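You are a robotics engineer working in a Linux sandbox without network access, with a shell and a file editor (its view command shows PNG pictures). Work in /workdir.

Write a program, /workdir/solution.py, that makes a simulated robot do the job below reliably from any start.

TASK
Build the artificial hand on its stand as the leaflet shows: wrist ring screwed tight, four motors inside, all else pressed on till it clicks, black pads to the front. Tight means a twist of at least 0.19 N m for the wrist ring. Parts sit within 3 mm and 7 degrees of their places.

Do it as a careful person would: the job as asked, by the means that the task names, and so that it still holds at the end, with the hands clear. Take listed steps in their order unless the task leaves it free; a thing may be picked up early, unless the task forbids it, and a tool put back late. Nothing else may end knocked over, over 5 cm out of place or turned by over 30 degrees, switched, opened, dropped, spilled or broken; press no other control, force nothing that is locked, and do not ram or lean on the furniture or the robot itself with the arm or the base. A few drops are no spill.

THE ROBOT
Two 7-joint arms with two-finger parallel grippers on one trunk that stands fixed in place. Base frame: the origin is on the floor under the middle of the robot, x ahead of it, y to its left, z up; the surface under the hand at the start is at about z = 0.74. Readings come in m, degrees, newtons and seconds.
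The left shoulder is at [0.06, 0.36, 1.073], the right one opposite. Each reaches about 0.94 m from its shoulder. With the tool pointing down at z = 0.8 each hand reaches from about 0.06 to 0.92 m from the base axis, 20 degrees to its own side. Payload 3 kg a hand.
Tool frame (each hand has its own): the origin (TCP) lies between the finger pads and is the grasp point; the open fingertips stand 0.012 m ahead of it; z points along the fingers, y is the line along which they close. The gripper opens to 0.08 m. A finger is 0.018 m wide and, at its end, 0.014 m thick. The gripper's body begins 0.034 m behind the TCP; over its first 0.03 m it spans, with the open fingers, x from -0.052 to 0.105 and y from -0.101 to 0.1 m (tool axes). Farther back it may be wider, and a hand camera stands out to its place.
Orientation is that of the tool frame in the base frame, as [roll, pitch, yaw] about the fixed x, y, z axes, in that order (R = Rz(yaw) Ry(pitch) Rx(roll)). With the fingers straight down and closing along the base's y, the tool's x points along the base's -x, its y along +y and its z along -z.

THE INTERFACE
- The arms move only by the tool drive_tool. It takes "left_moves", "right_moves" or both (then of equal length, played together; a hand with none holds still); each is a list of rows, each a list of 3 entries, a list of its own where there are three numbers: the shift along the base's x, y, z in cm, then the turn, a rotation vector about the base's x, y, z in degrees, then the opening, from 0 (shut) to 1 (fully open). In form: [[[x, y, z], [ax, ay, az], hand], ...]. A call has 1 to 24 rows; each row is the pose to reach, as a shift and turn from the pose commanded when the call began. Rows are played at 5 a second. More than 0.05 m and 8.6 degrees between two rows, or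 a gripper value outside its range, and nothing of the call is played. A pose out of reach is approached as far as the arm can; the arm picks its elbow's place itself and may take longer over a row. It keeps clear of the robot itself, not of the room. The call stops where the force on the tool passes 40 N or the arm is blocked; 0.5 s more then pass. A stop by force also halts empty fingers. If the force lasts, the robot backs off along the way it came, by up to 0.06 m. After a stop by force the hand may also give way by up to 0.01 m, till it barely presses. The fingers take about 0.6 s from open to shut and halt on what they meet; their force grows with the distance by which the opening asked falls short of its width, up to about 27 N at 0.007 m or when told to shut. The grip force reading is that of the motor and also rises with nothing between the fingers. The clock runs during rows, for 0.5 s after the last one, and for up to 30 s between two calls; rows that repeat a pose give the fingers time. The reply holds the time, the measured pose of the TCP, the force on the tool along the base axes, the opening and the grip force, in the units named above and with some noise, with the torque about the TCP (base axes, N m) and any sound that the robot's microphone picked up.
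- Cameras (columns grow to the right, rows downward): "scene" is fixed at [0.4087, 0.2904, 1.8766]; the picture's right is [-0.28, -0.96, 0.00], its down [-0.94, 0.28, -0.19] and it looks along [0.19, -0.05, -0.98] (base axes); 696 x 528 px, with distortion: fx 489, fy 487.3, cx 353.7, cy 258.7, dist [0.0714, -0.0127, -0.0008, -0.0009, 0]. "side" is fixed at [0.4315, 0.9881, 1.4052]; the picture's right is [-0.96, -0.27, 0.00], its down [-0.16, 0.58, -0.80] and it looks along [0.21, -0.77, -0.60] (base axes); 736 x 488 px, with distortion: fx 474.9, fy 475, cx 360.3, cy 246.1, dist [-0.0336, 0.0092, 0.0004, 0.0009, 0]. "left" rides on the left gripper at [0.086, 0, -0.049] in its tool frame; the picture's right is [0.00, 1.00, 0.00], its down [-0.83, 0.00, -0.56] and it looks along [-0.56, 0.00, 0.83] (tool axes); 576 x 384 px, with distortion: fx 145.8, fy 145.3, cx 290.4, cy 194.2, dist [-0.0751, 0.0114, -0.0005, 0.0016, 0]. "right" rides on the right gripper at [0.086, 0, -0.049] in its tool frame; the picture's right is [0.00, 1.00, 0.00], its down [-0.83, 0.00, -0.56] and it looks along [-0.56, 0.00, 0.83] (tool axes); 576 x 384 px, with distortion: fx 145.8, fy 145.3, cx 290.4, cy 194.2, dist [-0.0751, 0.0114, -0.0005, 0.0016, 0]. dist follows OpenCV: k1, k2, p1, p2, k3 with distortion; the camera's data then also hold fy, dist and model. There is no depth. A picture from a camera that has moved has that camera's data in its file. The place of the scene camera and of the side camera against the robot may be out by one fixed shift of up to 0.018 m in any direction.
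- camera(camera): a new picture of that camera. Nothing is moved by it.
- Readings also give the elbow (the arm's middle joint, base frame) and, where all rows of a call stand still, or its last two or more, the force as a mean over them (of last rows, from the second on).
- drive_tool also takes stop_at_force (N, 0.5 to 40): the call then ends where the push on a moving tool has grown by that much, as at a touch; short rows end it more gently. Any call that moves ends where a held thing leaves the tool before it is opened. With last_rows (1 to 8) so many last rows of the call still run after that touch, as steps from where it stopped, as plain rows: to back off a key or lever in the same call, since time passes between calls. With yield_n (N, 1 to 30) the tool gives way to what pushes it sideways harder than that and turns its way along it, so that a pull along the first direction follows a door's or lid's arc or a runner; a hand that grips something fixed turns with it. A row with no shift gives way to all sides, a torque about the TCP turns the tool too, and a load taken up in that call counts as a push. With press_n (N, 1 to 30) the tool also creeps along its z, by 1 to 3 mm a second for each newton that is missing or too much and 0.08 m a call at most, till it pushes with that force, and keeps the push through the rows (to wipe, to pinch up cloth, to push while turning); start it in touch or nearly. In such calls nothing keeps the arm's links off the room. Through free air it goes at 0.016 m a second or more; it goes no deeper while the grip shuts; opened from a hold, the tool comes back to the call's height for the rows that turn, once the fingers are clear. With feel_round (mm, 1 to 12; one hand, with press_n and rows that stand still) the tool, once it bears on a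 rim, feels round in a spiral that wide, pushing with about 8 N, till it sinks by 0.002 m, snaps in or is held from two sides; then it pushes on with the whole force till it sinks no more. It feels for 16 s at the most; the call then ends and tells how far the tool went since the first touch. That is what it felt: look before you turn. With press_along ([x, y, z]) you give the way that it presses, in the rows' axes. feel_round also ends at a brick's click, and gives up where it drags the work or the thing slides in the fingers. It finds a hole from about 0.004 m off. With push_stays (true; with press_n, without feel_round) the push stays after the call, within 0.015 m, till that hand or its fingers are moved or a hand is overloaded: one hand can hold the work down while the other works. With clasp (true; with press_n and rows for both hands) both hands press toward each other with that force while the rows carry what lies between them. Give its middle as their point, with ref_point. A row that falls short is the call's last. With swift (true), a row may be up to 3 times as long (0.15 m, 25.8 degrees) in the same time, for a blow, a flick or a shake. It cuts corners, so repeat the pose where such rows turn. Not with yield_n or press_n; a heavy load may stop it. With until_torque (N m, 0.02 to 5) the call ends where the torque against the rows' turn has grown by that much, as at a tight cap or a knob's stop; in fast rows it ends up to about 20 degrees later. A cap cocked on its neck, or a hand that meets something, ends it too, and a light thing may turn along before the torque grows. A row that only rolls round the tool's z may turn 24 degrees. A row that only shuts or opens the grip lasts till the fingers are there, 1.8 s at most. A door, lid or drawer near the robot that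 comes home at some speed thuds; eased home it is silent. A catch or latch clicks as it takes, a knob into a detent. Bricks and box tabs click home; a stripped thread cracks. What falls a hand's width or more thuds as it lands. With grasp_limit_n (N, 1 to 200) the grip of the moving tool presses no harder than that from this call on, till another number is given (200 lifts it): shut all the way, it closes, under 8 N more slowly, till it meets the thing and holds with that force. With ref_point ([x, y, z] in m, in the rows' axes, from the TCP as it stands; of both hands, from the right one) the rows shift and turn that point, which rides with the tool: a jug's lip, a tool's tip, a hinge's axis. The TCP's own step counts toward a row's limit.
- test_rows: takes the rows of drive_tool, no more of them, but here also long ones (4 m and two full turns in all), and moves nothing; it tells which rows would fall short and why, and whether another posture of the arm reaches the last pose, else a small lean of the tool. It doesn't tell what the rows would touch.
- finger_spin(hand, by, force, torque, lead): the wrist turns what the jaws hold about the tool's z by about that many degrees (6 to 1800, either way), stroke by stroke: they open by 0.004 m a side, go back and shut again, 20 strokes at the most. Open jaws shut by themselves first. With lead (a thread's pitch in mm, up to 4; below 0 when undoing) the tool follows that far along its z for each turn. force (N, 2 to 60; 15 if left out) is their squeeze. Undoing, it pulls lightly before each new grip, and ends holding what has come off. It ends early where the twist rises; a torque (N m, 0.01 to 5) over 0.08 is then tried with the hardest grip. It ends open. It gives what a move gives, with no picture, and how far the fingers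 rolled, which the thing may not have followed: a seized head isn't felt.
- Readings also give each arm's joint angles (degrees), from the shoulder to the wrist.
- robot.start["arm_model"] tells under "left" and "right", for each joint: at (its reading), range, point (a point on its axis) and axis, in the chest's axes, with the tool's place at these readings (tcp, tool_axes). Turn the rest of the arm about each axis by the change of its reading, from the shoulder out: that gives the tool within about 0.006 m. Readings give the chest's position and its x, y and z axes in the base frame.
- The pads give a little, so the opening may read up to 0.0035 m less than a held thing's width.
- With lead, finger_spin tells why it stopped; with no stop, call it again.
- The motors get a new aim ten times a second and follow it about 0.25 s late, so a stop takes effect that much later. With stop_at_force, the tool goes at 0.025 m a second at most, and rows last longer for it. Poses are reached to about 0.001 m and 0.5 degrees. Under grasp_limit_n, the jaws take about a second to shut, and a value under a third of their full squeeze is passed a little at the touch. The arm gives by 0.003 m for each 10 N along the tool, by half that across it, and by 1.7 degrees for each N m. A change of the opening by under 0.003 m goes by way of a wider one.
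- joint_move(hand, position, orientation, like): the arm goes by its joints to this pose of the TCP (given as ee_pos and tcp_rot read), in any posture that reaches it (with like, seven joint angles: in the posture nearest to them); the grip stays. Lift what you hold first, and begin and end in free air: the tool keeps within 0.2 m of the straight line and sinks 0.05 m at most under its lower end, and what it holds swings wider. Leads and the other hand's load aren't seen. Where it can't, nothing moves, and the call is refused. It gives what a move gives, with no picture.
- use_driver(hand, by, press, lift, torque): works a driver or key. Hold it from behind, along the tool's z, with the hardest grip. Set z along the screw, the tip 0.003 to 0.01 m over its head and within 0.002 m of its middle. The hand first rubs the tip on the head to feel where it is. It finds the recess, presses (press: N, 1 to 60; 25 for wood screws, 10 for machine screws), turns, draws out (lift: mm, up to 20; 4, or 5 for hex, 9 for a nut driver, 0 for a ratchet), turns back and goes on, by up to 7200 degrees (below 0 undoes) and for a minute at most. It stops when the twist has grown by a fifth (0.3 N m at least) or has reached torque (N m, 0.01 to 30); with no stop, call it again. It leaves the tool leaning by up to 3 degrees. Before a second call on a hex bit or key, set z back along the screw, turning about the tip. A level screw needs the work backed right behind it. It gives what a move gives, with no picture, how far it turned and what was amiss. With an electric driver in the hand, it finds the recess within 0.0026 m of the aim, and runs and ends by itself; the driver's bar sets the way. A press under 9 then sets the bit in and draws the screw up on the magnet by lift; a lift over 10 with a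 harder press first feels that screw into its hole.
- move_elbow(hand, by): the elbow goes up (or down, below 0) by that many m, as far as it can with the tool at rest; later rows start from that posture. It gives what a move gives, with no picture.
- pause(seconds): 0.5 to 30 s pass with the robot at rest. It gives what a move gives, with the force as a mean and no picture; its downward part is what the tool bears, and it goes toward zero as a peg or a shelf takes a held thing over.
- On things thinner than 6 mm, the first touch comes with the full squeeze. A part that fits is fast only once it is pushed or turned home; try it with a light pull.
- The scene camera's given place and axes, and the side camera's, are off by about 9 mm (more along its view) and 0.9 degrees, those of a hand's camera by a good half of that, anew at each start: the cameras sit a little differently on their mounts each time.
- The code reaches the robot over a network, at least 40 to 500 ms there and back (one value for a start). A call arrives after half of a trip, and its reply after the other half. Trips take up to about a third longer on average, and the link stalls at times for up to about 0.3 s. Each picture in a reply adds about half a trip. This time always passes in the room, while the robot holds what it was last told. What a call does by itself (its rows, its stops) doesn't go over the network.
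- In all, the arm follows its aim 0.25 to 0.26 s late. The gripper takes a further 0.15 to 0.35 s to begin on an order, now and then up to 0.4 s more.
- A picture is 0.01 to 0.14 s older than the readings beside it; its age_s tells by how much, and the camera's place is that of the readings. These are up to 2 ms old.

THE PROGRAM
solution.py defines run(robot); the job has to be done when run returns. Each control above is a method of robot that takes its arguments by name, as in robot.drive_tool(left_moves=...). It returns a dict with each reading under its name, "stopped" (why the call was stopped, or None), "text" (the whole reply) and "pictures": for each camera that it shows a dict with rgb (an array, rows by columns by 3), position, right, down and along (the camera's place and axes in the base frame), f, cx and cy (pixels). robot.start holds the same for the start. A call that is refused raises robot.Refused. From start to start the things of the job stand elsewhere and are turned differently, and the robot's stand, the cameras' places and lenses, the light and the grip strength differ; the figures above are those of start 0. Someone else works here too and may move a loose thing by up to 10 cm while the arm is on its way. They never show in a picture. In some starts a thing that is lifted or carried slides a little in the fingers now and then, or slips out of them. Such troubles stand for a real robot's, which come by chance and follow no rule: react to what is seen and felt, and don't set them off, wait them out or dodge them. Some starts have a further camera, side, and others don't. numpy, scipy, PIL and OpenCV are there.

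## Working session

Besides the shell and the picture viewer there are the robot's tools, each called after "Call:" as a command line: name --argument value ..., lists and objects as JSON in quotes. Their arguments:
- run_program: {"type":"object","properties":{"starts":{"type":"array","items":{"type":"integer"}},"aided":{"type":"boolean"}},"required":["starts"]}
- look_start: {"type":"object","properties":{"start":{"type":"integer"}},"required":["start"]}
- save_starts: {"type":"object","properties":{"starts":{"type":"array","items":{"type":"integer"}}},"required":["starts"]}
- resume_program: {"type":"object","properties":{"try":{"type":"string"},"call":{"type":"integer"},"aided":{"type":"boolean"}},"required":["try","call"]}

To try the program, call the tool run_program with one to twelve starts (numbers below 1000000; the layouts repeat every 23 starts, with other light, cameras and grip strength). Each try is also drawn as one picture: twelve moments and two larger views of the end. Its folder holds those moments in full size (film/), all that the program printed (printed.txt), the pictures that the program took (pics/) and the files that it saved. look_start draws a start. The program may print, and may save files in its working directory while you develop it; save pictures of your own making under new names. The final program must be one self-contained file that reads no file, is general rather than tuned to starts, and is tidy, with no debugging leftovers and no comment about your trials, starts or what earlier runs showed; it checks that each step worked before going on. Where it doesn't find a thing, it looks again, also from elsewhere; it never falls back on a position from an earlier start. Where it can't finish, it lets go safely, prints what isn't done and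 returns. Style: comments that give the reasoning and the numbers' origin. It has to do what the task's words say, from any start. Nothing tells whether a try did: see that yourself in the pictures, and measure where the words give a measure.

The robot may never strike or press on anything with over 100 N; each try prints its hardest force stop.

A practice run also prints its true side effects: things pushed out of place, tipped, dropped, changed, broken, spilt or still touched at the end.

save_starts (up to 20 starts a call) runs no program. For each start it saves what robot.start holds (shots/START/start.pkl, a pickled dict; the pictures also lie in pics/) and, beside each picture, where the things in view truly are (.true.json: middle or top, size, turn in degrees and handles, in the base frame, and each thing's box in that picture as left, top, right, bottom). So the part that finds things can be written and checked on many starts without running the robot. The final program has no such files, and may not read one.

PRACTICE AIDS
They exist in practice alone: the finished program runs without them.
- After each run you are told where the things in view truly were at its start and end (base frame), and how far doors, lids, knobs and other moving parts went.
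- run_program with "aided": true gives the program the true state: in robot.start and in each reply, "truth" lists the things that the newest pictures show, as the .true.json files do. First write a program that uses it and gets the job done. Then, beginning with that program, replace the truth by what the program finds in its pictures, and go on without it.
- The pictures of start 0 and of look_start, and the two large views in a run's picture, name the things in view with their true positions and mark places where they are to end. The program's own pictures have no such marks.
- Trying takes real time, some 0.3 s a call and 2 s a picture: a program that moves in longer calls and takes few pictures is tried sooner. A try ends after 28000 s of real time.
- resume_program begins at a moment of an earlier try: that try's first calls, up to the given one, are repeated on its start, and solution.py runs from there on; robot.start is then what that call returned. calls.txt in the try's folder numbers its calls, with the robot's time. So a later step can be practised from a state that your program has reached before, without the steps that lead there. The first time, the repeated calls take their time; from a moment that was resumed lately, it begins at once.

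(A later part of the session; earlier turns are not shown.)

```bash
cd /workdir; cat src/70_job.py
```

```text
# ------------------------------------------------------------------------------------------
# Looking and moving
# ------------------------------------------------------------------------------------------

# Tool poses (x, y, heading, tilt) from which the hand cameras see every place within reach from
# several sides: a near row and a far row looking away from the robot, and a row looking back.
SURVEY = {
    'right': [(0.60, -0.31, -20, 0), (0.60, -0.13, 20, 0), (0.60, 0.05, -20, 0), (0.70, 0.02, -85, -10),
              (0.74, -0.13, -25, 5), (0.74, -0.31, 25, 5),
              (0.76, -0.31, 100, -10), (0.79, -0.26, 160, -20), (0.79, -0.06, 190, -20)],
    'left': [(0.60, 0.62, 20, 0), (0.60, 0.44, -20, 0), (0.60, 0.26, 20, 0), (0.60, 0.10, -20, 0), (0.72, 0.03, 60, -5),
             (0.74, 0.13, 10, 5), (0.74, 0.28, -25, 5), (0.74, 0.44, 25, 5), (0.74, 0.62, -25, 5), (0.76, 0.62, -130, -15),
             (0.79, 0.44, -175, -20), (0.79, 0.26, -160, -20), (0.79, 0.08, -190, -20), (0.77, 0.22, -90, -5)]}
SURVEY_HEIGHT = TABLE + 0.135  # the fingertips pass 48 mm over the tallest part


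class Worker:
    """Moves the arms about, one at a time, and keeps the scene up to date."""

    def __init__(self, robot):
        self.link = Link(robot)
        self.arms = [Arm(self.link, side) for side in ('left', 'right')]
        self.cameras = {arm: Camera(arm) for arm in self.arms}
        self.scene = Scene()
        self.planner = Planner(self.scene, self.arms)
        self.out = list(self.arms)  # the arms that aren't parked
        self.move = None  # the move whose part is in the hand
        self.lost = []  # where parts were last known to be before they went missing
        self.aim = None  # the arm and the tool pose that are to blame if something goes wrong now

    def check(self, reply=None):
        """Raises Trouble if the part is no longer in the hand, or if a call was cut short."""
        move = self.move
        if move and move.arm.width < max(move.width - 6 * MM, move.width / 2):
            # The slip is felt most of a second late, in which the hand goes on by up to 0.12 m.
            way = (move.arm.pose - move.thing.pose)[:2, 3]
            self.lost.append(np.r_[move.arm.pose[:2, 3] - unit(way) * min(np.linalg.norm(way), 0.12), TABLE + 0.02])
            self.scene.suspected += [Thing(move.thing.kind, raised(move.goal, height)) for height in (0, 0.008, 0.018)]
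            self.move = self.aim = None
            raise Trouble(f'the {move.thing.kind.name} slipped out')
        if reply and reply['stopped']:
            raise Trouble(reply['stopped'])

    def travel(self, arm, goal):
        for other in list(self.out):
            if other is not arm or arm.wound and not self.move:
                self.park(other)
        self.out, self.planner.working = [arm], arm
        self.follow(arm, goal, 2)
        if distance(arm.pose, goal) > 10 * MM or angle_between(arm.pose, goal) > 4:
            raise Trouble(f'the {arm.side} arm fell short')

    def follow(self, arm, goal, settle):
        load = self.move and carry(self.move.held, self.move.thing.shape.wire(5 * MM))
        reply = arm.play(self.planner.airspace().route(arm, goal, load), settle)
        self.check()
        if reply['stopped']:
            self.scene.suspected.append(Thing(UNKNOWN, shift(*arm.pose[:3, 3])))
            raise Trouble(reply['stopped'])

    def park(self, arm):
        """High over the table's near corner, out of the other arm's way. Joints that are wound up are unwound."""
        goal = tool_pose((0.58, np.sign(arm.shoulder[1]) * 0.52, TABLE + 0.32), 0, -20)
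        try:
            self.follow(arm, goal, 0)
        except Trouble as trouble:  # a move by joints doesn't see the room, so it must start from high up and near by
            print(f'Taking the {arm.side} arm back another way: {trouble}')
            for place in (np.r_[arm.pose[:2, 3], goal[2, 3]], np.r_[goal[0, 3], arm.pose[1, 3], goal[2, 3]]):
                self.check(arm.go(frame(arm.pose[:3, :3], place), 0.025))
            if arm.pose[2, 3] < goal[2, 3] - 0.05:
                raise
        if arm.wound or distance(arm.pose, goal) > 0.02 or abs(arm.joints[2]) > np.radians(40):
            self.check(self.link.call(
                'joint_move', hand=arm.side, like=np.degrees(arm.solve(goal[None])[0][0]).tolist(), position=goal[:3, 3].tolist(),
                orientation=Rotation.from_matrix(goal[:3, :3]).as_euler('xyz', degrees=True).tolist()))
        self.out.remove(arm)

    def pictures(self, viewpoints):
        views = []
        for arm, tool in viewpoints:
            arm.opening = WIDEST
            try:
                self.travel(arm, raised(tool, self.planner.airspace().shortfall(tool)))
                views.append(self.cameras[arm].shoot())
            except Trouble as trouble:
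                print(f'A picture is left out: {trouble}')
        return views

    def survey(self, aside=0):
        return self.pictures((arm, tool_pose((x, y + aside, SURVEY_HEIGHT), *turn))
                             for arm in self.arms[::-1] for x, y, *turn in SURVEY[arm.side])

    def look_at(self, point, count, back=0.1, height=0.08):
        return self.pictures(self.planner.viewpoints(point, count, back, height))

    def notice(self, views):
        self.lost += [thing.middle for thing in self.scene.drop_moved(views)]

    def take_stock(self):
        """Finds the stand and all the parts, and takes a closer look at the stand."""
        cameras = list(self.cameras.values())
        for aside in (0, 0.04, -0.04):
            try:
                views = self.survey(aside)
                self.scene.take_stock(cameras, views)
            except Trouble as trouble:
                print(f'Looking again: {trouble}')
            if self.scene.of_kind('stand'):
                break
        else:
            raise Trouble('the stand was not found')
        self.notice(views)
        stand, = self.scene.of_kind('stand')
        close = self.look_at(stand.middle, 4, 0.14, 0.07)
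        stand.views += close
        self.scene.face_stand(stand)
        self.scene.calibrate(cameras)
        self.notice(close)
        self.scene.search(close)  # from low down, what stands on its plate shows against the table
        self.find_lost()
        self.find_missing()
        return stand

    def find_lost(self):
        """Looks for missing parts near where they were lost."""
        while self.lost:
            spot = self.lost.pop()
            for back in (0.1, 0.2):
                if self.scene.missing():
                    self.search(self.look_at(spot, 4, back, 0.13))
        self.inspect()

    def find_missing(self):
        """Looks for them everywhere."""
        for aside in (0.04, -0.04):
            if self.scene.missing():
                self.search(self.survey(aside))
        self.find_lost()

    def search(self, views):
        self.notice(views)
        self.scene.search(views)

    def inspect(self):
        """Whatever could be taken for something else, or be turned another way, is found anew from close by."""
        count = 0
        while len(doubtful := [thing for thing in self.scene.loose if thing.doubtful]) > count:
            count = len(doubtful)
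            doubtful.sort(key=lambda thing: thing.middle[1])
            views = [view for thing in doubtful for view in self.look_at(thing.middle, 3, 0.09, 0.06)]
            self.scene.things = [thing for thing in self.scene.things if thing not in doubtful]
            self.scene.search(views + list({id(view): view for thing in doubtful for view in thing.views}.values()))
        for thing in self.scene.things:
            thing.doubtful = False


# ------------------------------------------------------------------------------------------
# Handling the parts
# ------------------------------------------------------------------------------------------

TOUCH = 3  # N; the force reading is noisy by about half a newton
STRAIGHT_DOWN = [0, 0, -1]


class Builder(Worker):
    def pick(self, move):
        """Takes the part up, unless a close look shows it so far off that the move must be planned anew."""
        arm, thing, planned, skewed = move.arm, move.thing, move.pick, any(move.skew)
        entry = self.planner.entry(thing, planned, move.pick_opening)
        hover = max(thing.top + 0.024 - (planned @ entry)[2, 3], 0.025)  # the fingertips' corners reach 15 mm past the TCP
        self.aim, arm.opening = (arm, planned), move.pick_opening
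        self.travel(arm, raised(planned @ entry, hover))
        self.confirm(thing, self.cameras[arm].shoot())
        if distance(planned, move.pick) > 3 * MM or angle_between(planned, move.pick) > 6:
            return False
        arm.go(raised(move.pick @ entry, hover - 0.008))
        if not arm.go(move.pick @ entry, 0.005, stop_at_force=TOUCH + 1)['stopped'] and entry is BACK:
            arm.go(move.pick, 0.005, stop_at_force=TOUCH + 1)
        gripped = arm.pose[2, 3] < move.pick[2, 3] + 3 * MM
        x, _, z = (inverse(arm.pose) @ move.pick)[:3, 3]  # the arm's own error; along y the fingers centre the part
        if gripped:
            arm.set_fingers(0)
            if skewed:  # the part swings into line once its foot is off the table
                arm.go(raised(arm.pose, 8 * MM), 0.004)
            gripped = abs(arm.width - move.width) < (6 if skewed else 4) * MM
            if skewed and not gripped:
                arm.go(move.pick, 0.004, stop_at_force=TOUCH)
        if not gripped:
            arm.set_fingers(move.pick_opening)
            self.withdraw(arm, entry, hover)
            self.lose(thing)
            raise Trouble(f'the fingers did not close on the {thing.kind.name} as meant')
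        move.held = move.gripped = shift(x, 0, z) @ move.held
        self.scene.things.remove(thing)
        self.move = move
        self.check(arm.go(raised(arm.pose, 0.026), 0.013))  # clear of a rack's pegs
        self.regard_held()
        return True

    def withdraw(self, arm, entry, rise):
        if entry is BACK:
            arm.go(arm.pose @ BACK, 0.015)
        arm.go(raised(arm.pose, rise), 0.015)

    def shove(self, shove):
        arm, thing = shove.arm, shove.thing
        hover = max(thing.top + 0.03 - shove.start[2, 3], 0.03)
        self.aim, arm.opening = (arm, shove.start), 0
        self.travel(arm, raised(shove.start, hover))
        arm.go(raised(shove.start, -4 * MM * shove.rolling), 0.004, stop_at_force=TOUCH)
        there = arm.pose[2, 3] < shove.start[2, 3] + 3 * MM
        if there and shove.rolling:
            arm.go(raised(shove.end, (arm.pose - shove.start)[2, 3]), 0.002, press_n=2, press_along=STRAIGHT_DOWN)
        elif there:
            arm.go(shove.end, 0.005, stop_at_force=2 * TOUCH)  # the parts weigh little: more means that it is stuck
            arm.go(shift(*0.008 * unit((shove.start - shove.end)[:3, 3])) @ arm.pose)
        arm.go(raised(arm.pose, hover), 0.02)
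        self.planner.failures.append(self.aim)
        self.lose(thing)

    def lose(self, thing):
        if thing in self.scene.things:
            self.scene.things.remove(thing)
            self.lost.append(thing.middle)

    def confirm(self, thing, view):
        """Checks in a close picture that a part is still where it was, and corrects its pose."""
        item, = self.scene.evidence([view], thing)
        steps = itertools.product(*[np.arange(-12, 13, 3) * MM] * 2, [0], [0], [0], np.radians([-15, 0, 15]))
        poses = np.array([moved_about(thing.pose, thing.middle, np.array(step)) for step in steps])
        poses = np.r_[thing.pose[None], poses[np.argsort(-item.gain(thing.kind, poses, 2)[0])[:5]]]
        pose, support = refit(item, thing.kind, poses, self.scene.others(thing), reaches=(4, 3, 2, 2),
                              spread=(3, 3, 0, 0, 0, 6))
        thing.pose = min(pose @ thing.kind.twins, key=lambda twin: angle_between(twin, thing.pose))
        self.notice([view])
        if support < 0.25 or thing not in self.scene.things:
            self.lose(thing)
            raise Trouble(f'the {thing.kind.name} is not where it was')

    def regard_held(self):
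        """Finds how far the part has slid between the pads.

        One picture can't tell a slide down from one sideways, so it is taken to have followed its weight.
        """
        move = self.move
        item, = self.scene.evidence([self.cameras[move.arm].shoot()])
        self.check()
        tool = item.view.tool
        slides = np.array([0, -6, -3, 3, 6, 9, 12, 15, 18])[:, None] * MM * unit(tool[2, :3] * [-1, 0, -1])
        pose, _ = refit(item, move.thing.kind, tool @ frame(place=slides) @ move.gripped, self.scene.things,
                        axes=tool[:3, :3], spread=(0.3, 0.5, 0.7, 0.3, 0.3, 0.3), reaches=(3, 2, 2))
        move.thing.pose, move.held = pose, inverse(tool) @ pose

    def has_room(self, move):
        """Whether the hand can still bring the part to its goal as it holds it now."""
        room = self.planner.room()
        costs, openings = room.rate(move.put[None], np.array([move.width]), np.array([move.span]))
        return np.isfinite(costs + room.reach_costs(move.arm, move.put[None]))[0]

    def let_go(self, rise):
        """Opens, rises clear and enters the part in the scene at its goal."""
        move, self.move = self.move, None
        move.thing.pose, move.thing.views = move.goal, []
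        self.scene.things.append(move.thing)
        move.arm.set_fingers(move.put_opening)
        self.withdraw(move.arm, self.planner.entry(move.thing, move.put, move.put_opening), rise)

    def set_down(self):
        move = self.move
        arm = move.arm
        self.planner.shunned.append(move.goal[:3, 3])
        self.travel(arm, raised(move.put, 0.025))
        self.regard_held()
        self.check(arm.go(raised(move.put, 0.012)))
        arm.go(raised(move.put, -6 * MM), 0.003, stop_at_force=TOUCH - 1)
        self.check()
        arm.go(raised(arm.pose, max(arm.push - 1, 0) * 0.3 * MM))  # the arm gives 0.3 mm for each newton
        self.let_go(max(move.thing.shape.radius, 0.03))
        self.planner.shunned.pop()
        move.thing.cleared = move.cost < NO_WAY_ON
        if lay_flat(move.thing.kind, move.goal)[1] > 1 or any(move.skew):  # it may have dropped anyhow
            self.lose(move.thing)

    def lower_onto(self, step):
        """Brings the part over its place and down till it touches. Returns the tool's pose once it is home."""
        move = self.move
        arm, planned = move.arm, move.goal @ inverse(move.gripped)
        self.aim = arm, planned
        self.travel(arm, raised(move.put, step.depth + 0.011))
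        self.regard_held()
        if (distance(move.put, planned) > 3 * MM or angle_between(move.put, planned) > 4) and not self.has_room(move):
            raise Trouble(f'the {step.kind.name} has shifted too far in the fingers')
        home = move.put
        self.check(arm.go(raised(home, step.depth + 0.004)))
        arm.go(raised(home, -1 * MM), 0.004, stop_at_force=TOUCH)
        self.check()
        return home

    def press(self, force, **options):
        self.move.arm.stay(4, press_n=force, press_along=STRAIGHT_DOWN, **options)
        self.check()

    def back_off(self, step, home):
        arm = self.move.arm
        self.check(arm.go(raised(arm.pose, home[2, 3] + step.depth + 0.008 - arm.pose[2, 3]), 0.008))

    def press_on(self, step):
        """Puts the part in the hand into its place; all but the motors click in there, at about 8 N."""
        arm, latches = self.move.arm, step.kind.name != 'motor'
        for _ in range(2):
            self.link.sound = None
            home = self.lower_onto(step)
            if arm.pose[2, 3] > home[2, 3] + 4 * MM:
                self.press(5, feel_round=4)
            if arm.pose[2, 3] < home[2, 3] + 5 * MM and np.linalg.norm((arm.pose - home)[:2, 3]) < 6 * MM:
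                for force in (10, 16, 22) if latches else (4,):
                    if self.link.sound != 'snap':
                        self.press(force)
                if self.link.sound == 'snap' if latches else abs(arm.pose[2, 3] - home[2, 3]) < 4 * MM:
                    return self.let_go(0.03)
            self.back_off(step, home)
        raise Trouble(f'the {step.kind.name} did not go home')

    def screw_on(self, step):
        """Sets the ring on the thread, which begins 15 mm above its place, and spins it tight."""
        move = self.move
        arm = move.arm
        home, stop = self.lower_onto(step), None
        for options in ({}, {'feel_round': 3}):
            if arm.pose[2, 3] > home[2, 3] + 10 * MM:
                self.press(4, **options)
        if arm.pose[2, 3] < home[2, 3] + 17 * MM:
            stop = self.spin(1, 0.3)  # a good margin over the 0.19 N m that is asked for
            if 'twist' in stop and self.ring_gap() < 2.5 * MM:
                move.put_opening = 0.07
                return self.let_go(0.05)
            self.spin(-1, 0.6)  # it is cocked, or beside the thread: off with it
            arm.set_fingers(0)
        self.back_off(step, home)
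        if stop == '':  # it looks the same both ways up, but upside down it turns on and on
            self.put_aside(move.goal)
            move.thing.pose = move.thing.pose @ shift(*2 * RING.middle) @ about('x', 180)
        raise Trouble('the wrist ring did not screw home')

    def spin(self, way, torque):
        """Turns the ring along its thread of 2 mm pitch. Returns why it stopped."""
        for _ in range(3):  # a call makes three turns, and the thread takes three or four
            stop = self.link.call('finger_spin', hand=self.move.arm.side, by=way * 1500, lead=way * 2, torque=torque, force=15)['stopped']
            if stop:
                return stop
        return ''

    def ring_gap(self):
        """How far above its place a picture shows the ring."""
        move = self.move
        item, = self.scene.evidence([self.cameras[move.arm].shoot()])
        poses = np.array([raised(move.goal, height * MM) for height in range(0, 16, 3)])
        return (refit(item, move.thing.kind, poses, [], spread=(0.3, 0.3, 2, 0.3, 0.3, 0))[0] - move.goal)[2, 3]

    def put_aside(self, place):
        """After trouble: sets the part in the hand down on a free spot."""
        move = self.move
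        picks = np.full((len(self.arms), 1, len(move.thing.kind.grips.costs)), np.inf)
        picks[self.arms.index(move.arm), 0, move.grip] = 0
        move.thing.pose = move.arm.pose @ move.held
        other = self.planner.staging(move.thing, place, self.scene.things, picks=(picks, np.zeros(picks.shape[1:])))
        if other is None:
            raise Trouble(f'there is no place to set the {move.thing.kind.name} down')
        move.goal, move.put_opening, move.cost = other.goal, other.put_opening, other.cost
        self.set_down()


class Job(Builder):
    def __init__(self, robot):
        super().__init__(robot)
        self.steps, self.done = leaflet_steps(range(4)), 0
        self.origin = None  # the palm's frame on the stand
        self.shoves = 0  # made in this step

    def run(self):
        stand = self.take_stock()
        self.origin = stand.pose @ PALM_ON_STAND
        # Far fingers first: the hand leans towards its shoulder, over the places that are still free.
        shoulder = min((arm.shoulder for arm in self.arms), key=lambda point: np.linalg.norm(point - stand.middle))
        self.steps = leaflet_steps(range(4)[::-1 if (stand.middle - shoulder) @ stand.pose[:3, 0] > 0 else 1])
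        for step in self.steps:
            self.carry_out(step)
            self.done += 1

    def carry_out(self, step):
        """Works at a step till it is done. After trouble it clears the hand, looks again and plans anew."""
        place, troubles, searches = self.origin @ step.place, 0, 0
        self.planner.failures, self.scene.suspected, self.shoves = [], [], 0
        for _ in range(60):
            self.aim = None
            try:
                if self.move:
                    self.put_aside(place)
                self.find_lost()
                if not self.candidates(step) and searches < 2:
                    searches += 1
                    self.find_missing()
                    if not self.candidates(step):  # it may have dropped onto its place; the look before the grip will tell
                        self.scene.things.append(Thing(step.kind, raised(place, 2 * MM)))
                move, final = self.next_move(step, place)
                if isinstance(move, Shove):
                    self.shoves += 1
                    self.shove(move)
                elif self.pick(move):
                    if final:
                        (self.screw_on if step.kind.name == 'wrist ring' else self.press_on)(step)
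                        move.thing.built = True
                        return
                    self.set_down()
            except Trouble as trouble:
                print(f'{step.kind.name}: {trouble}')
                self.planner.failures += [self.aim] * bool(self.aim)
                troubles += 1
                if troubles == 12:
                    break
        raise Trouble(f'the {step.kind.name} could not be fitted')

    def candidates(self, step):
        return [thing for thing in self.scene.loose if thing.kind is step.kind]

    def outlook(self, thing):
        """A part's place, and the things that will stand about when its turn comes; of like parts, the last one's."""
        if thing.kind is self.steps[self.done].kind:
            return self.origin @ self.steps[self.done].place, self.scene.others(thing)
        last = max(k for k, step in enumerate(self.steps) if step.kind is thing.kind)
        coming = [Thing(step.kind, self.origin @ step.place) for step in self.steps[self.done:last]]
        return self.origin @ self.steps[last].place, coming + [other for other in self.scene.things if other not in self.scene.loose]

    def in_the_way(self, thing):
        """Whether a part must be moved now: the spinning fingers would hit it, or the built hand will shut it in."""
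        if self.done == 0:
            points = carry(inverse(self.origin) @ thing.pose, thing.kind.skin[0])
            if ((np.linalg.norm(points[:, :2], axis=1) < 0.062) & (points[:, 2] > -0.03)).any():
                return True
        if not thing.cleared:
            picks = self.planner.picks(thing, Room(self.scene.floor, self.outlook(thing)[1]))[0]
            thing.cleared = (picks.min(1) + thing.kind.grips.costs).min() < 5
        return not thing.cleared

    def next_move(self, step, place):
        """The move to make next, and whether it ends in the step's place."""
        for thing in sorted(self.scene.loose, key=lambda thing: -thing.top):
            if thing.kind is not step.kind and self.in_the_way(thing):
                move = self.staging(thing) or self.unblocking([thing]) or self.skewed_staging(thing) or self.shoving(thing)
                if move:
                    return move, False
                thing.cleared = True
        things = self.candidates(step)
        if not things:
            raise Trouble('none is to be found')
        move = cheapest(self.planner.direct(thing, place) for thing in things)
        if move:
            return move, True
        move = (cheapest(map(self.staging, things), NO_WAY_ON) or self.unblocking(things, place)
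                or cheapest(map(self.skewed_staging, things), NO_WAY_ON) or cheapest(map(self.shoving, things)))
        if move is None:
            for thing in things:  # it may have been seen wrongly
                self.lose(thing)
            raise Trouble('no way to grip it was found')
        return move, False

    def shoving(self, thing):
        return self.planner.roll(thing) or self.planner.shove(thing, self.outlook(thing)[0]) if self.shoves < 8 else None

    def staging(self, thing, avoided=()):
        return self.planner.staging(thing, *self.outlook(thing), avoided)

    def skewed_staging(self, thing, avoided=()):
        return self.planner.skewed_staging(thing, *self.outlook(thing), avoided)

    def unblocking(self, things, place=None):
        """A move of a neighbour that keeps the hand from some like parts, or from their place."""
        def freedom(*gone):
            """Of the two, fetching and fitting, how many are possible once some neighbours are gone."""
            fetched = any(np.isfinite(self.planner.picks(thing, self.planner.room(thing, *gone))[0].min()) for thing in things)
            fitted = place is None or np.isfinite(self.planner.fits(things[0].kind, place, self.planner.room(*things, *gone))[0].min())
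            return int(fetched) + int(fitted)

        def gap(other):
            return min(np.linalg.norm((other.middle - point)[:2]) for point in points)

        points = [thing.middle for thing in things] + ([] if place is None else [place[:3, 3]])
        near = [other for other in self.scene.loose if other not in things and gap(other) < NEIGHBOURHOOD]
        if freedom(*near) > freedom():
            for other in sorted(near, key=lambda other: (-freedom(other), gap(other))):
                move = self.staging(other, points) or self.skewed_staging(other, points)
                if move:
                    return move
        return None

    def finish(self):
        """Puts down whatever is still in the hand, and takes both hands away."""
        try:
            if self.move:
                self.put_aside(self.origin)
        except Trouble as trouble:
            print(f'Letting go where the part is: {trouble}')
        try:
            if self.move:
                arm = self.move.arm
                arm.go(raised(arm.pose, TABLE + 0.015 - arm.pose[2, 3]), 0.005, stop_at_force=TOUCH)
                self.let_go(0.05)
            for arm in list(self.out):
                self.park(arm)
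        except Trouble as trouble:
            print(f'The hands could not be taken away: {trouble}')


def run(robot):
    job = Job(robot)
    try:
        job.run()
    except Exception as trouble:  # whatever it was, the hands must still let go and clear the table
        print(f'Giving up: {trouble!r}')
    job.finish()
    left = [step.kind.name for step in job.steps[job.done:]]
    print('Not done: ' + ', '.join(left) if left else 'The hand is built.')
```

```bash
cd /workdir; cat src/55_scene.py src/45_kinds.py; cat dev/kin.py
```

```text
def find_leaflet(points, bare):
    """The leaflet is the one tall thing: a leaning plane full of features, over a strip that hides the table."""
    points = points[(points[:, 2] > TABLE + 0.03) & (look_up(room_around(~bare), points) < 0.12)]
    best, random = [], np.random.default_rng(0)
    for _ in range(600 * (len(points) >= 3)):
        a, b, c = random.choice(points, 3, replace=False)
        normal = unit(np.cross(b - a, c - a))
        on_plane = points[np.abs((points - a) @ normal) < 4 * MM]
        if 0.25 < abs(normal[2]) < 0.75 and len(on_plane) > len(best):
            best = on_plane
    if len(best) < 20:
        raise Trouble('the leaflet was not found')
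    middle = np.median(best, 0)
    normal = np.linalg.svd(best - best.mean(0))[2][2]
    normal *= np.sign(normal[2])
    lean = normal[2] / np.hypot(*normal[:2])  # how far it goes back for each metre of height
    pose = shift(*best.mean(0)[:2], TABLE) @ about('z', np.degrees(np.arctan2(-normal[1], -normal[0])))
    pose = pose @ shift(-lean * (best[:, 2].mean() - TABLE), 0, 0)
    along = carry(inverse(pose), middle[None])[0, 1] + np.arange(0, 0.45, CELL)[:, None] * [-1, 1]
    ends = [line[np.argmax(look_up(bare, carry(pose, np.c_[0 * line + 0.012, line, 0 * line])) | (line == line[-1]))]
            for line in along.T]
    height = 300  # mm; its top is out of the hand cameras' sight, and the scene camera shows it lower
    corners = [(x, y / MM + np.sign(y) * 4, z) for y in ends for x, z in ((-3, 0), (lean * height - 3, height), (250, 0))]
    return Thing(Kind('leaflet', Shape([('any', corners)]), rests=np.eye(4)[None]), pose)


@functools.lru_cache(maxsize=100)
def roof(shape, pose_bytes):
    """The heights of a thing's top in cells of 1 mm, and the window of the map that they fill."""
    pose = np.frombuffer(pose_bytes).reshape(4, 4)
    corners = (carry(pose, shape.corners)[:, :2] - ORIGIN) / MM
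    first, last = np.clip([corners.min(0), corners.max(0) + 1], [[0], [1]], [EXTENT / MM - 1, EXTENT / MM]).astype(int)
    x, y = np.meshgrid(*(start + (np.arange(a, b) + 0.5) * MM for start, a, b in zip(ORIGIN, first, last)), indexing='ij')
    far = 100  # rays from this high are as good as parallel
    eye, ground = (carry(inverse(pose), points) for points in (
        np.array([[x.mean(), y.mean(), TABLE + far]]), np.stack([x, y, 0 * x + TABLE], -1).reshape(-1, 3)))
    heights = TABLE + far * (1 - np.minimum(shape.cast(eye[0], ground - eye)[1], 1))
    return (slice(first[0], last[0]), slice(first[1], last[1])), heights.reshape(x.shape)


def height_map(floor, things):
    heights = cv2.resize(floor, None, fx=CELL / MM, fy=CELL / MM, interpolation=cv2.INTER_NEAREST)
    for thing in things:
        window, top = roof(thing.shape, thing.pose.tobytes())
        heights[window] = np.maximum(heights[window], top)
    return heights


class Scene:
    """What is known of the table: its maps, and the things on it."""

    def __init__(self):
        self.things = []
        self.suspected = []  # where a part that slipped out may have landed, and where the hand has met something
        self.floor = FLAT
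        self.beyond = self.top = None  # maps of what lies beyond the table's top, and of that top

    def of_kind(self, name):
        return [thing for thing in self.things if thing.kind.name == name]

    @property
    def loose(self):
        return [thing for thing in self.things if thing.loose]

    def others(self, thing):
        return [other for other in self.things if other is not thing]

    def missing(self):
        lacking = {kind: kind.count - len(self.of_kind(name)) for name, kind in KINDS.items()}
        return {kind: count for kind, count in lacking.items() if count}

    def evidence(self, views, left_out=None):
        items = [Evidence(view) for view in views]
        for item in items:
            item.set_background(self.beyond)
            for thing in self.others(left_out):
                item.account_for(thing)
        return items

    def take_stock(self, cameras, views):
        """Calibrates the cameras, maps the table and finds the things, all from one round of pictures."""
        points = calibrate_on_features(cameras, views)
        for camera in cameras:
            learn_table_colour(camera, [view for view in views if view.camera is camera])
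        bare = chart_bare_table([Evidence(view) for view in views])[0]
        # Where a disc wider than the stand fits without showing the table, there is floor or furniture.
        self.beyond = room_around(room_around(~bare) <= 0.066) < 0.07
        self.things = [find_leaflet(points, bare)]
        self.search(views)
        self.calibrate(cameras)
        self.things = [thing for thing in self.things if not (thing.doubtful and thing.kind.holds)]
        self.chart_floor(self.search(views))

    def calibrate(self, cameras):
        things = [thing for thing in self.things if thing.views]
        calibrate_on_things(cameras, things)
        for thing in things:
            settle(thing, self.others(thing))

    def chart_floor(self, evidence):
        """Maps the low clutter. Racks are 12 mm high, and their pegs 21 mm."""
        bare, shown = chart_bare_table(evidence)
        apart = room_around(height_map(FLAT, self.things)[::2, ::2] < TABLE + MM) > 4 * MM
        shown &= apart
        bare = bare[tuple(ndimage.distance_transform_edt(~shown, return_distances=False, return_indices=True))]
        bare = room_around(room_around(~bare) <= 6 * MM) > 6 * MM  # thinner marks are shadows
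        labels = ndimage.label(bare)[0]
        table = cv2.convexHull(np.argwhere(labels == np.bincount(labels[labels > 0]).argmax())[:, ::-1].astype(np.int32))
        self.top = cv2.fillConvexPoly(np.zeros(bare.shape, np.uint8), table, 1).astype(bool)
        labels = ndimage.label(~bare & (room_around(self.top) > 8 * MM))[0]
        # A patch at the foot of a part is its shadow, unless it is half as large as a rack (80 square cm).
        shadows = (np.bincount(labels.ravel()) * CELL ** 2 < 40e-4) & np.isin(np.arange(labels.max() + 1), labels[~apart])
        clutter = (labels > 0) & ~shadows[labels]
        self.floor = (FLAT + 12 * MM * clutter + 9 * MM * (room_around(clutter) > 15 * MM)).astype(np.float32)

    def search(self, views):
        """Looks in fresh pictures for whatever is missing; large things first, as they could hold small ones."""
        evidence = self.evidence(views)
        guesses = [Guess(thing.kind, thing.pose, near, self.things) for thing in self.suspected
                   if thing.kind in self.missing() and (near := nearest(evidence, thing.middle, 7))]
        best = max(guesses, key=Guess.merit, default=None)
        if best and best.merit() > SURE:
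            self.things.append(Thing(best.kind, best.pose, best.views))
            return self.search(views)
        for _, kinds in itertools.groupby(KINDS.values(), lambda kind: kind.colour):
            wanted = {kind: self.missing().get(kind, 0) for kind in kinds}
            if any(wanted.values()):
                found = find_things(evidence, wanted, self.things, ~self.beyond)
                kept = [thing for thing in self.things if not any(displaces(other, thing) for other in found)]
                displaced, self.things = len(kept) < len(self.things), kept + found
                if displaced:
                    return self.search(views)
        return evidence

    def face_stand(self, stand):
        """The stand is round but for its peg and its label, so its front is where the label's outline fits."""
        poses = stand.pose @ about('z', np.arange(0, 360, 4))
        stand.pose = max((fit_outline(Shape([LABEL]), pose, stand.views, self.things, (0,) * 6, (2,)) for pose in poses),
                         key=lambda result: result[1])[0]
        stand.doubtful = False
        settle(stand, self.others(stand))

    def drop_moved(self, views):
        """Forgets the loose parts in whose place a picture shows the bare table, and returns them."""
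        evidence, moved = self.evidence(views), []
        for thing in self.loose:
            results = [item.gain(thing.kind, thing.pose[None], afresh=True)[:, 0] for item in evidence]
            if any(gain / (area + 40) < -0.35 for gain, area in results):
                self.things.remove(thing)
                moved.append(thing)
        return moved
# ------------------------------------------------------------------------------------------
# The kinds of parts
# ------------------------------------------------------------------------------------------

def resting_poses(shape):
    """The ways in which a shape can rest on a level plane with its middle over the origin, upright first."""
    centre = shape.skin(3 * MM)[0].mean(0)
    faces = ConvexHull(shape.corners).equations
    heights = -(faces[:, :3] @ centre + faces[:, 3])
    downs = [np.array([0, 0, -1.])]
    for face, height in sorted(zip(faces, heights), key=lambda pair: pair[1]):
        # Steady is a face on which a tilt of 9 degrees to any side leaves the centre higher.
        tilts = rotation(np.radians(9) * unit(np.cross(face[:3], np.array(list(itertools.product((-1.1, 0, 1), repeat=3))))))
        steady = ((shape.corners - centre) @ (tilts @ face[:3]).T).max(0).min() > height - 1e-5
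        if steady and max(face[:3] @ down for down in downs) < np.cos(np.radians(25)):
            downs.append(face[:3])
    poses = []
    for down in downs:
        axis = np.cross(down, [0, 0, -1]) + [1e-9, 0, 0]
        pose = frame(rotation(unit(axis) * np.arccos(np.clip(-down[2], -1, 1)))) @ shift(*-shape.middle)
        poses.append(raised(pose, -carry(pose, shape.corners)[:, 2].min()))
    return np.array(poses)


class Grips:
    """The ways to hold a part: tool poses in its frame, the widths between the pads, and what each costs.

    A hold gives a point between two opposite faces, how the closing line lies, the width in mm, and
    an extra cost if it is one for want of better.
    The hand may come from any side round the closing line, and take the point more or less deep.
    """

    def __init__(self, shape, holds):
        pad = np.array([(x, 0, z) for x in range(-8, 9, 2) for z in np.arange(-8.5, 12, 2)]) * MM
        approaches = np.array([about('y', angle) @ about('z', flip) @ DOWN @ offset(0, 0, -depth)
                               for angle in (-5, 5, *range(0, 360, 10)) for flip in (0, 180) for depth in range(0, 16, 3)])
        skin, rows = np.vstack([shape.skin(shape.radius / 9)[0], shape.corners]), []
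        centre_of_mass = shape.pieces[0].mean(0)
        for centre, closing, width, *extra in holds:
            hand = Shape(finger_pieces((width + 2) * MM) + [('robot', block(-90, -31, 22, 101, x=10))])
            for pose in offset(*centre) @ closing @ approaches:
                sides = [shape.depth_inside(carry(pose, pad + [0, side * (width / 2 - 1.5) * MM, 0])) > 0 for side in (-1, 1)]
                contact = (sides[0] & sides[1]).mean()
                points = carry(inverse(pose), skin)
                if contact > 0.08 and hand.depth_inside(points).max() < 0:
                    passed = points[(np.abs(points[:, 0]) < 11 * MM) & (points[:, 2] < 13 * MM), 1]
                    # Off the part's axis its weight, or the pressing, would turn it between the pads.
                    lever = np.linalg.norm((pose[:3, 3] - centre_of_mass)[:2])
                    rows.append((pose, width * MM, max(width * MM, 2 * np.abs(passed).max()),
                                 0.4 / contact + (lever / (15 * MM)) ** 2 + sum(extra)))
        self.poses, self.widths, self.spans, self.costs = map(np.array, zip(*rows))


class Kind:
    """`twins` are the turns that leave a part looking, and fitting, the same."""

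    def __init__(self, name, shape, holds=(), count=1, twins=np.eye(4)[None], rests=None):
        self.name, self.shape, self.holds, self.count, self.twins = name, shape, holds, count, twins
        self.rests = resting_poses(shape) if rests is None else rests
        self.spacing = np.clip(shape.radius / 7, 2.5 * MM, 7 * MM)
        self.skin = shape.skin(self.spacing)
        self.colour = shape.materials[1 if shape.materials[0] == 'mirror' else 0]

    def grips(self):
        return Grips(self.shape, self.holds)


def round_rests(shape):
    """A round part stands, lies or stands on its head."""
    poses = about('x', np.array([0, 90, 180])) @ shift(*-shape.middle)
    return np.array([raised(pose, -carry(pose, shape.corners)[:, 2].min()) for pose in poses])


ANY_TURN = about('z', np.arange(0, 360, 15))
FRONT, SIDES, ENDS = np.eye(4), about('z', 90), about('x', 90)  # closing along the part's y, x or z
KINDS = {kind.name: kind for kind in (
    Kind('stand', STAND, rests=np.eye(4)[None]),
    Kind('palm', PALM, [((0, 8.55, 45), FRONT, 53.5)] + [((x, -1.4, 60), FRONT, 33.6) for x in (-25, 0, 25)]
         + [((x, -1.4, 52), FRONT, 33.6) for x in (-31, 31)]
         + [((0, y, 44), SIDES, 39.4) for y in (26, 29)] + [((0, 0, 37.4), ENDS, 74.8)]),
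    Kind('knuckle bar', BAR, [((x, -1.35, 9.5), FRONT, 32.5) for x in (-21, 0, 21)]
         + [((0, y, 33), SIDES, 69.6, 8) for y in (-3, 3)]),  # by its outer pegs, should it lie on its back
    Kind('wrist ring', RING, [((0, 0, 9.5), SIDES, 44)], twins=ANY_TURN, rests=round_rests(RING)),
    Kind('battery', BATTERY, [((0, y, z), SIDES, 32) for y, z in ((0, 22), (0, 38), (-3, 38), (3, 38))]
         + [((0, 0, 32), FRONT, 12.8)],
         twins=about('z', np.array([0, 180]))),
    Kind('thumb link', THUMB_LINK, [((5, -0.55, 20), FRONT, 21.7), ((9, -0.55, 27), FRONT, 21.7),
                                    ((12, 0, 39), FRONT, 8.8), ((5.5, 0, 21.5), about('y', 27.6) @ SIDES, 18.2)]),
    Kind('thumb tip', THUMB_TIP, [((0, -2, 21), about('x', 5), 22.4), ((0, -0.5, 19), SIDES, 20.2)]),
    Kind('motor', MOTOR, [((0, 0, z), SIDES, 12) for z in (10, 30)], 4, ANY_TURN, round_rests(MOTOR)),
    Kind('finger link', LINK, [((0, -0.8, 27), FRONT, 19.6), ((0, 0, 27), SIDES, 18)], 4),
    Kind('fingertip', TIP, [((0, -2.4, 25), about('x', 9), 19), ((0, -1.5, 24), SIDES, 17.7)], 4))}


UNKNOWN = Kind('unknown', Shape([('any', rod(0, 20, 50))]), rests=np.eye(4)[None])  # what the fingers may have met


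class Thing:
    """A part, or the stand. `views` are the pictures that show it where it is now."""

    def __init__(self, kind, pose, views=()):
        self.kind, self.shape, self.pose, self.views = kind, kind.shape, pose, list(views)
        self.built = False
        self.doubtful = False
        self.cleared = False  # it is known to be out of the building's way

    @property
    def middle(self):
        return carry(self.pose, self.shape.middle[None])[0]

    @property
    def loose(self):
        return bool(self.kind.holds) and not self.built

    @property
    def upright(self):
        return self.pose[2, 2] > np.cos(np.radians(10))

    @property
    def foot(self):
        return carry(self.pose, self.shape.corners)[:, 2].min()

    @property
    def top(self):
        return carry(self.pose, self.shape.corners)[:, 2].max()


class Step:
    """A part's place in the palm's frame, and how far it goes in or on, both in mm."""

    def __init__(self, name, place, depth):
        self.kind, self.place, self.depth = KINDS[name], offset(*place), depth * MM


PALM_ON_STAND = offset(0, 0, 56)  # on the post, 36 mm high, and the tight ring


def leaflet_steps(row):
    """The leaflet's order. It leaves the order within four like parts free; `row` gives that."""
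    return ([Step('wrist ring', (0, 0, -20), 38), Step('palm', (0, 0, 0), 18)]
            + [Step('motor', (ROW[k], 0, 53), 22) for k in row]
            + [Step('knuckle bar', (0, 0, 75), 12), Step('battery', (0, 26, 37.5), 18),
               Step('thumb link', (58.4, -3.1, 32.5), 10), Step('thumb tip', (70.4, -3.1, 66), 10)]
            + [Step('finger link', (ROW[k], 0, 75 + KNUCKLES[k]), 10) for k in row]
            + [Step('fingertip', (ROW[k], 0, 115 + KNUCKLES[k]), 10) for k in row])
"planner test with a robot that only has kinematics"
from det import *
import traceback
class Fake:
    Refused=Replay.Refused
    def __init__(s,start): s.start=start; s.r=dict(start); s.t=0; s.calls=0; s.notes=[]; s.jm=0
    def joint_move(s,hand,like,position,orientation):
        s.jm+=1; s.r=dict(s.r); s.r.update({hand+'_ee_pos':position,hand+'_tcp_rot':orientation,hand+'_joint angles':like,'stopped':None}); return s.r
    def drive_tool(s,**k):
        side='left' if 'left_moves' in k else 'right'; a=s.job.arms[side=='right']; rows=k[side+'_moves']; P=a.pose
        Q=np.array([frame(rotation(np.radians(r[1]))@P[:3,:3],P[:3,3]+np.array(r[0])/100) for r in rows]); A=np.concatenate([P[None],Q])
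        assert distance(A[1:],A[:-1]).max()<0.0501 and angle_between(A[1:],A[:-1]).max()<8.6 and len(rows)<=24,(distance(A[1:],A[:-1]).max(),angle_between(A[1:],A[:-1]).max())
        s.t+=0.2*len(rows)+0.9; s.calls+=1; s.top=max(getattr(s,'top',0),Q[:,2,3].max()*(s.job.move is not None))
        J,miss=a.track(Q); fl=s.job.planner.room().forearm_lift(a,J).max()
        if miss.max()>4e-3 or flipped(J).any() or fl>0.01: s.notes.append('%s %s miss %.0f flip %d fore %.0f %s'%(side[0],s.job.log[-1][2][:60] if s.job.log else '',miss.max()*1e3,flipped(J).any(),fl*1e3,np.degrees(J[-1]).round()))
        s.r=dict(s.r); s.r.update({side+'_ee_pos':Q[-1,:3,3].tolist(),side+'_tcp_rot':Rotation.from_matrix(Q[-1,:3,:3]).as_euler('xyz',degrees=True).tolist(),side+'_joint angles':np.degrees(J[-1]).tolist(),'stopped':None,side+'_width':max(rows[-1][2]*0.08,s.job.width)})
        return s.r
class NoView:
    def aim(s,t): return t
def desc(m):
    f=lambda T:'%.0f/%.0f'%(lean_and_heading(T)[1],np.degrees(np.linalg.norm(lean_and_heading(T)[0])))
    if isinstance(m,Shove): return f"SHOVE {m.arm.side[0]} {m.thing.kind.name} {m.thing.middle.round(3)} z{np.degrees(np.arccos(m.thing.pose[2,2].clip(-1,1))):.0f} tool {f(m.start)} {m.start[:3,3].round(3)} -> {m.end[:3,3].round(3)} c{m.cost:.1f}"
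    return f"{m.arm.side[0]} {m.thing.kind.name} {m.thing.middle[:2].round(2)} z{np.degrees(np.arccos(m.thing.pose[2,2].clip(-1,1))):.0f} pick {f(m.pick)} o{(m.pick_opening-m.width)*1e3:.0f} put {f(m.put)} o{(m.put_opening-m.width)*1e3:.0f} tcp{(inverse(m.held)[:3,3]*1e3).round()} w{m.width*1e3:.0f} c{m.cost:.1f}{' SKEW'+str(m.skew) if any(m.skew) else ''}"
class KJob(Job):
    width=0
    def take_stock(s):
        for a in s.arms: s.park(a)
        return s.scene.of_kind('stand')[0]
    def confirm(s,t,v): s.width=s.cur.width
    def regard_held(s): pass
    def find_missing(s): s.find_lost()
    def find_lost(s):
        s.lost.clear()
        while s.gone:
            t=s.gone.pop(); t.pose=lay_flat(t.kind,t.pose)[0]; t.pose=raised(t.pose,TABLE-t.foot); t.cleared=False; s.scene.things.append(t)
    def lose(s,t): s.gone.append(t); super().lose(t)
    def shove(s,m):
        super().shove(m); d=(m.end-m.start)[:3,3]; t=m.thing; t.pose=shift(*(d-0.008*unit(d)))@t.pose
        if m.rolling: t.pose=moved_about(t.pose,t.middle,np.r_[0,0,0,np.cross([0,0,1],unit(d))*np.radians(50 if t.pose[2,2]<-0.9 else 30)])
    def press_on(s,step): s.lower_onto(step); s.let_go(0.03)
    screw_on=press_on
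    def let_go(s,r): s.width=0; super().let_go(r)
    def next_move(s,step,place):
        m,f=super().next_move(step,place); s.cur=m; s.log.append((f,m.cost,desc(m)+('' if f or isinstance(m,Shove) else f' -> {m.goal[:2,3].round(2)} z{np.degrees(np.arccos(m.goal[2,2].clip(-1,1))):.0f}'))); return m,f
def sim(st,verbose,tweak=None):
    link,arms,cams,V,sc=cached(st); R=Fake(link.robot.start); j=KJob(R); R.job=j; j.scene=j.planner.scene=sc; j.log=[]; j.gone=[]; j.cur=None; t0=time.time()
    for c in j.cameras.values(): c.shoot=NoView
    for k,n in sc.missing().items():
        P={1:shift(0.58,0.6,TABLE),16:shift(0.752,0.112,0.752)@about('z',177),20:shift(0.771,0.13,0.752)@about('z',115)}[st]; sc.things.append(Thing(k,P@k.rests[0]))
    if tweak: tweak(sc)
    try: j.run(); j.finish()
    except Exception: print(traceback.format_exc()[-300:])
    print(st,'done',j.done,'stagings',sum(not f for f,_,_ in j.log),'worst %.1f'%max([c for f,c,_ in j.log if f]+[0]),'robot s %.0f'%R.t,'calls',R.calls,'cpu %.0f'%(time.time()-t0),'top %.2f'%R.top,'jm',R.jm,*['\n      ! '+n for n in R.notes],flush=True)
    for f,c,d in j.log:
        if verbose>1 or (verbose and not f): print('   ',d)
    return j
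if __name__=='__main__':
    for st in map(int,sys.argv[2:]): sim(st,int(sys.argv[1]))
```

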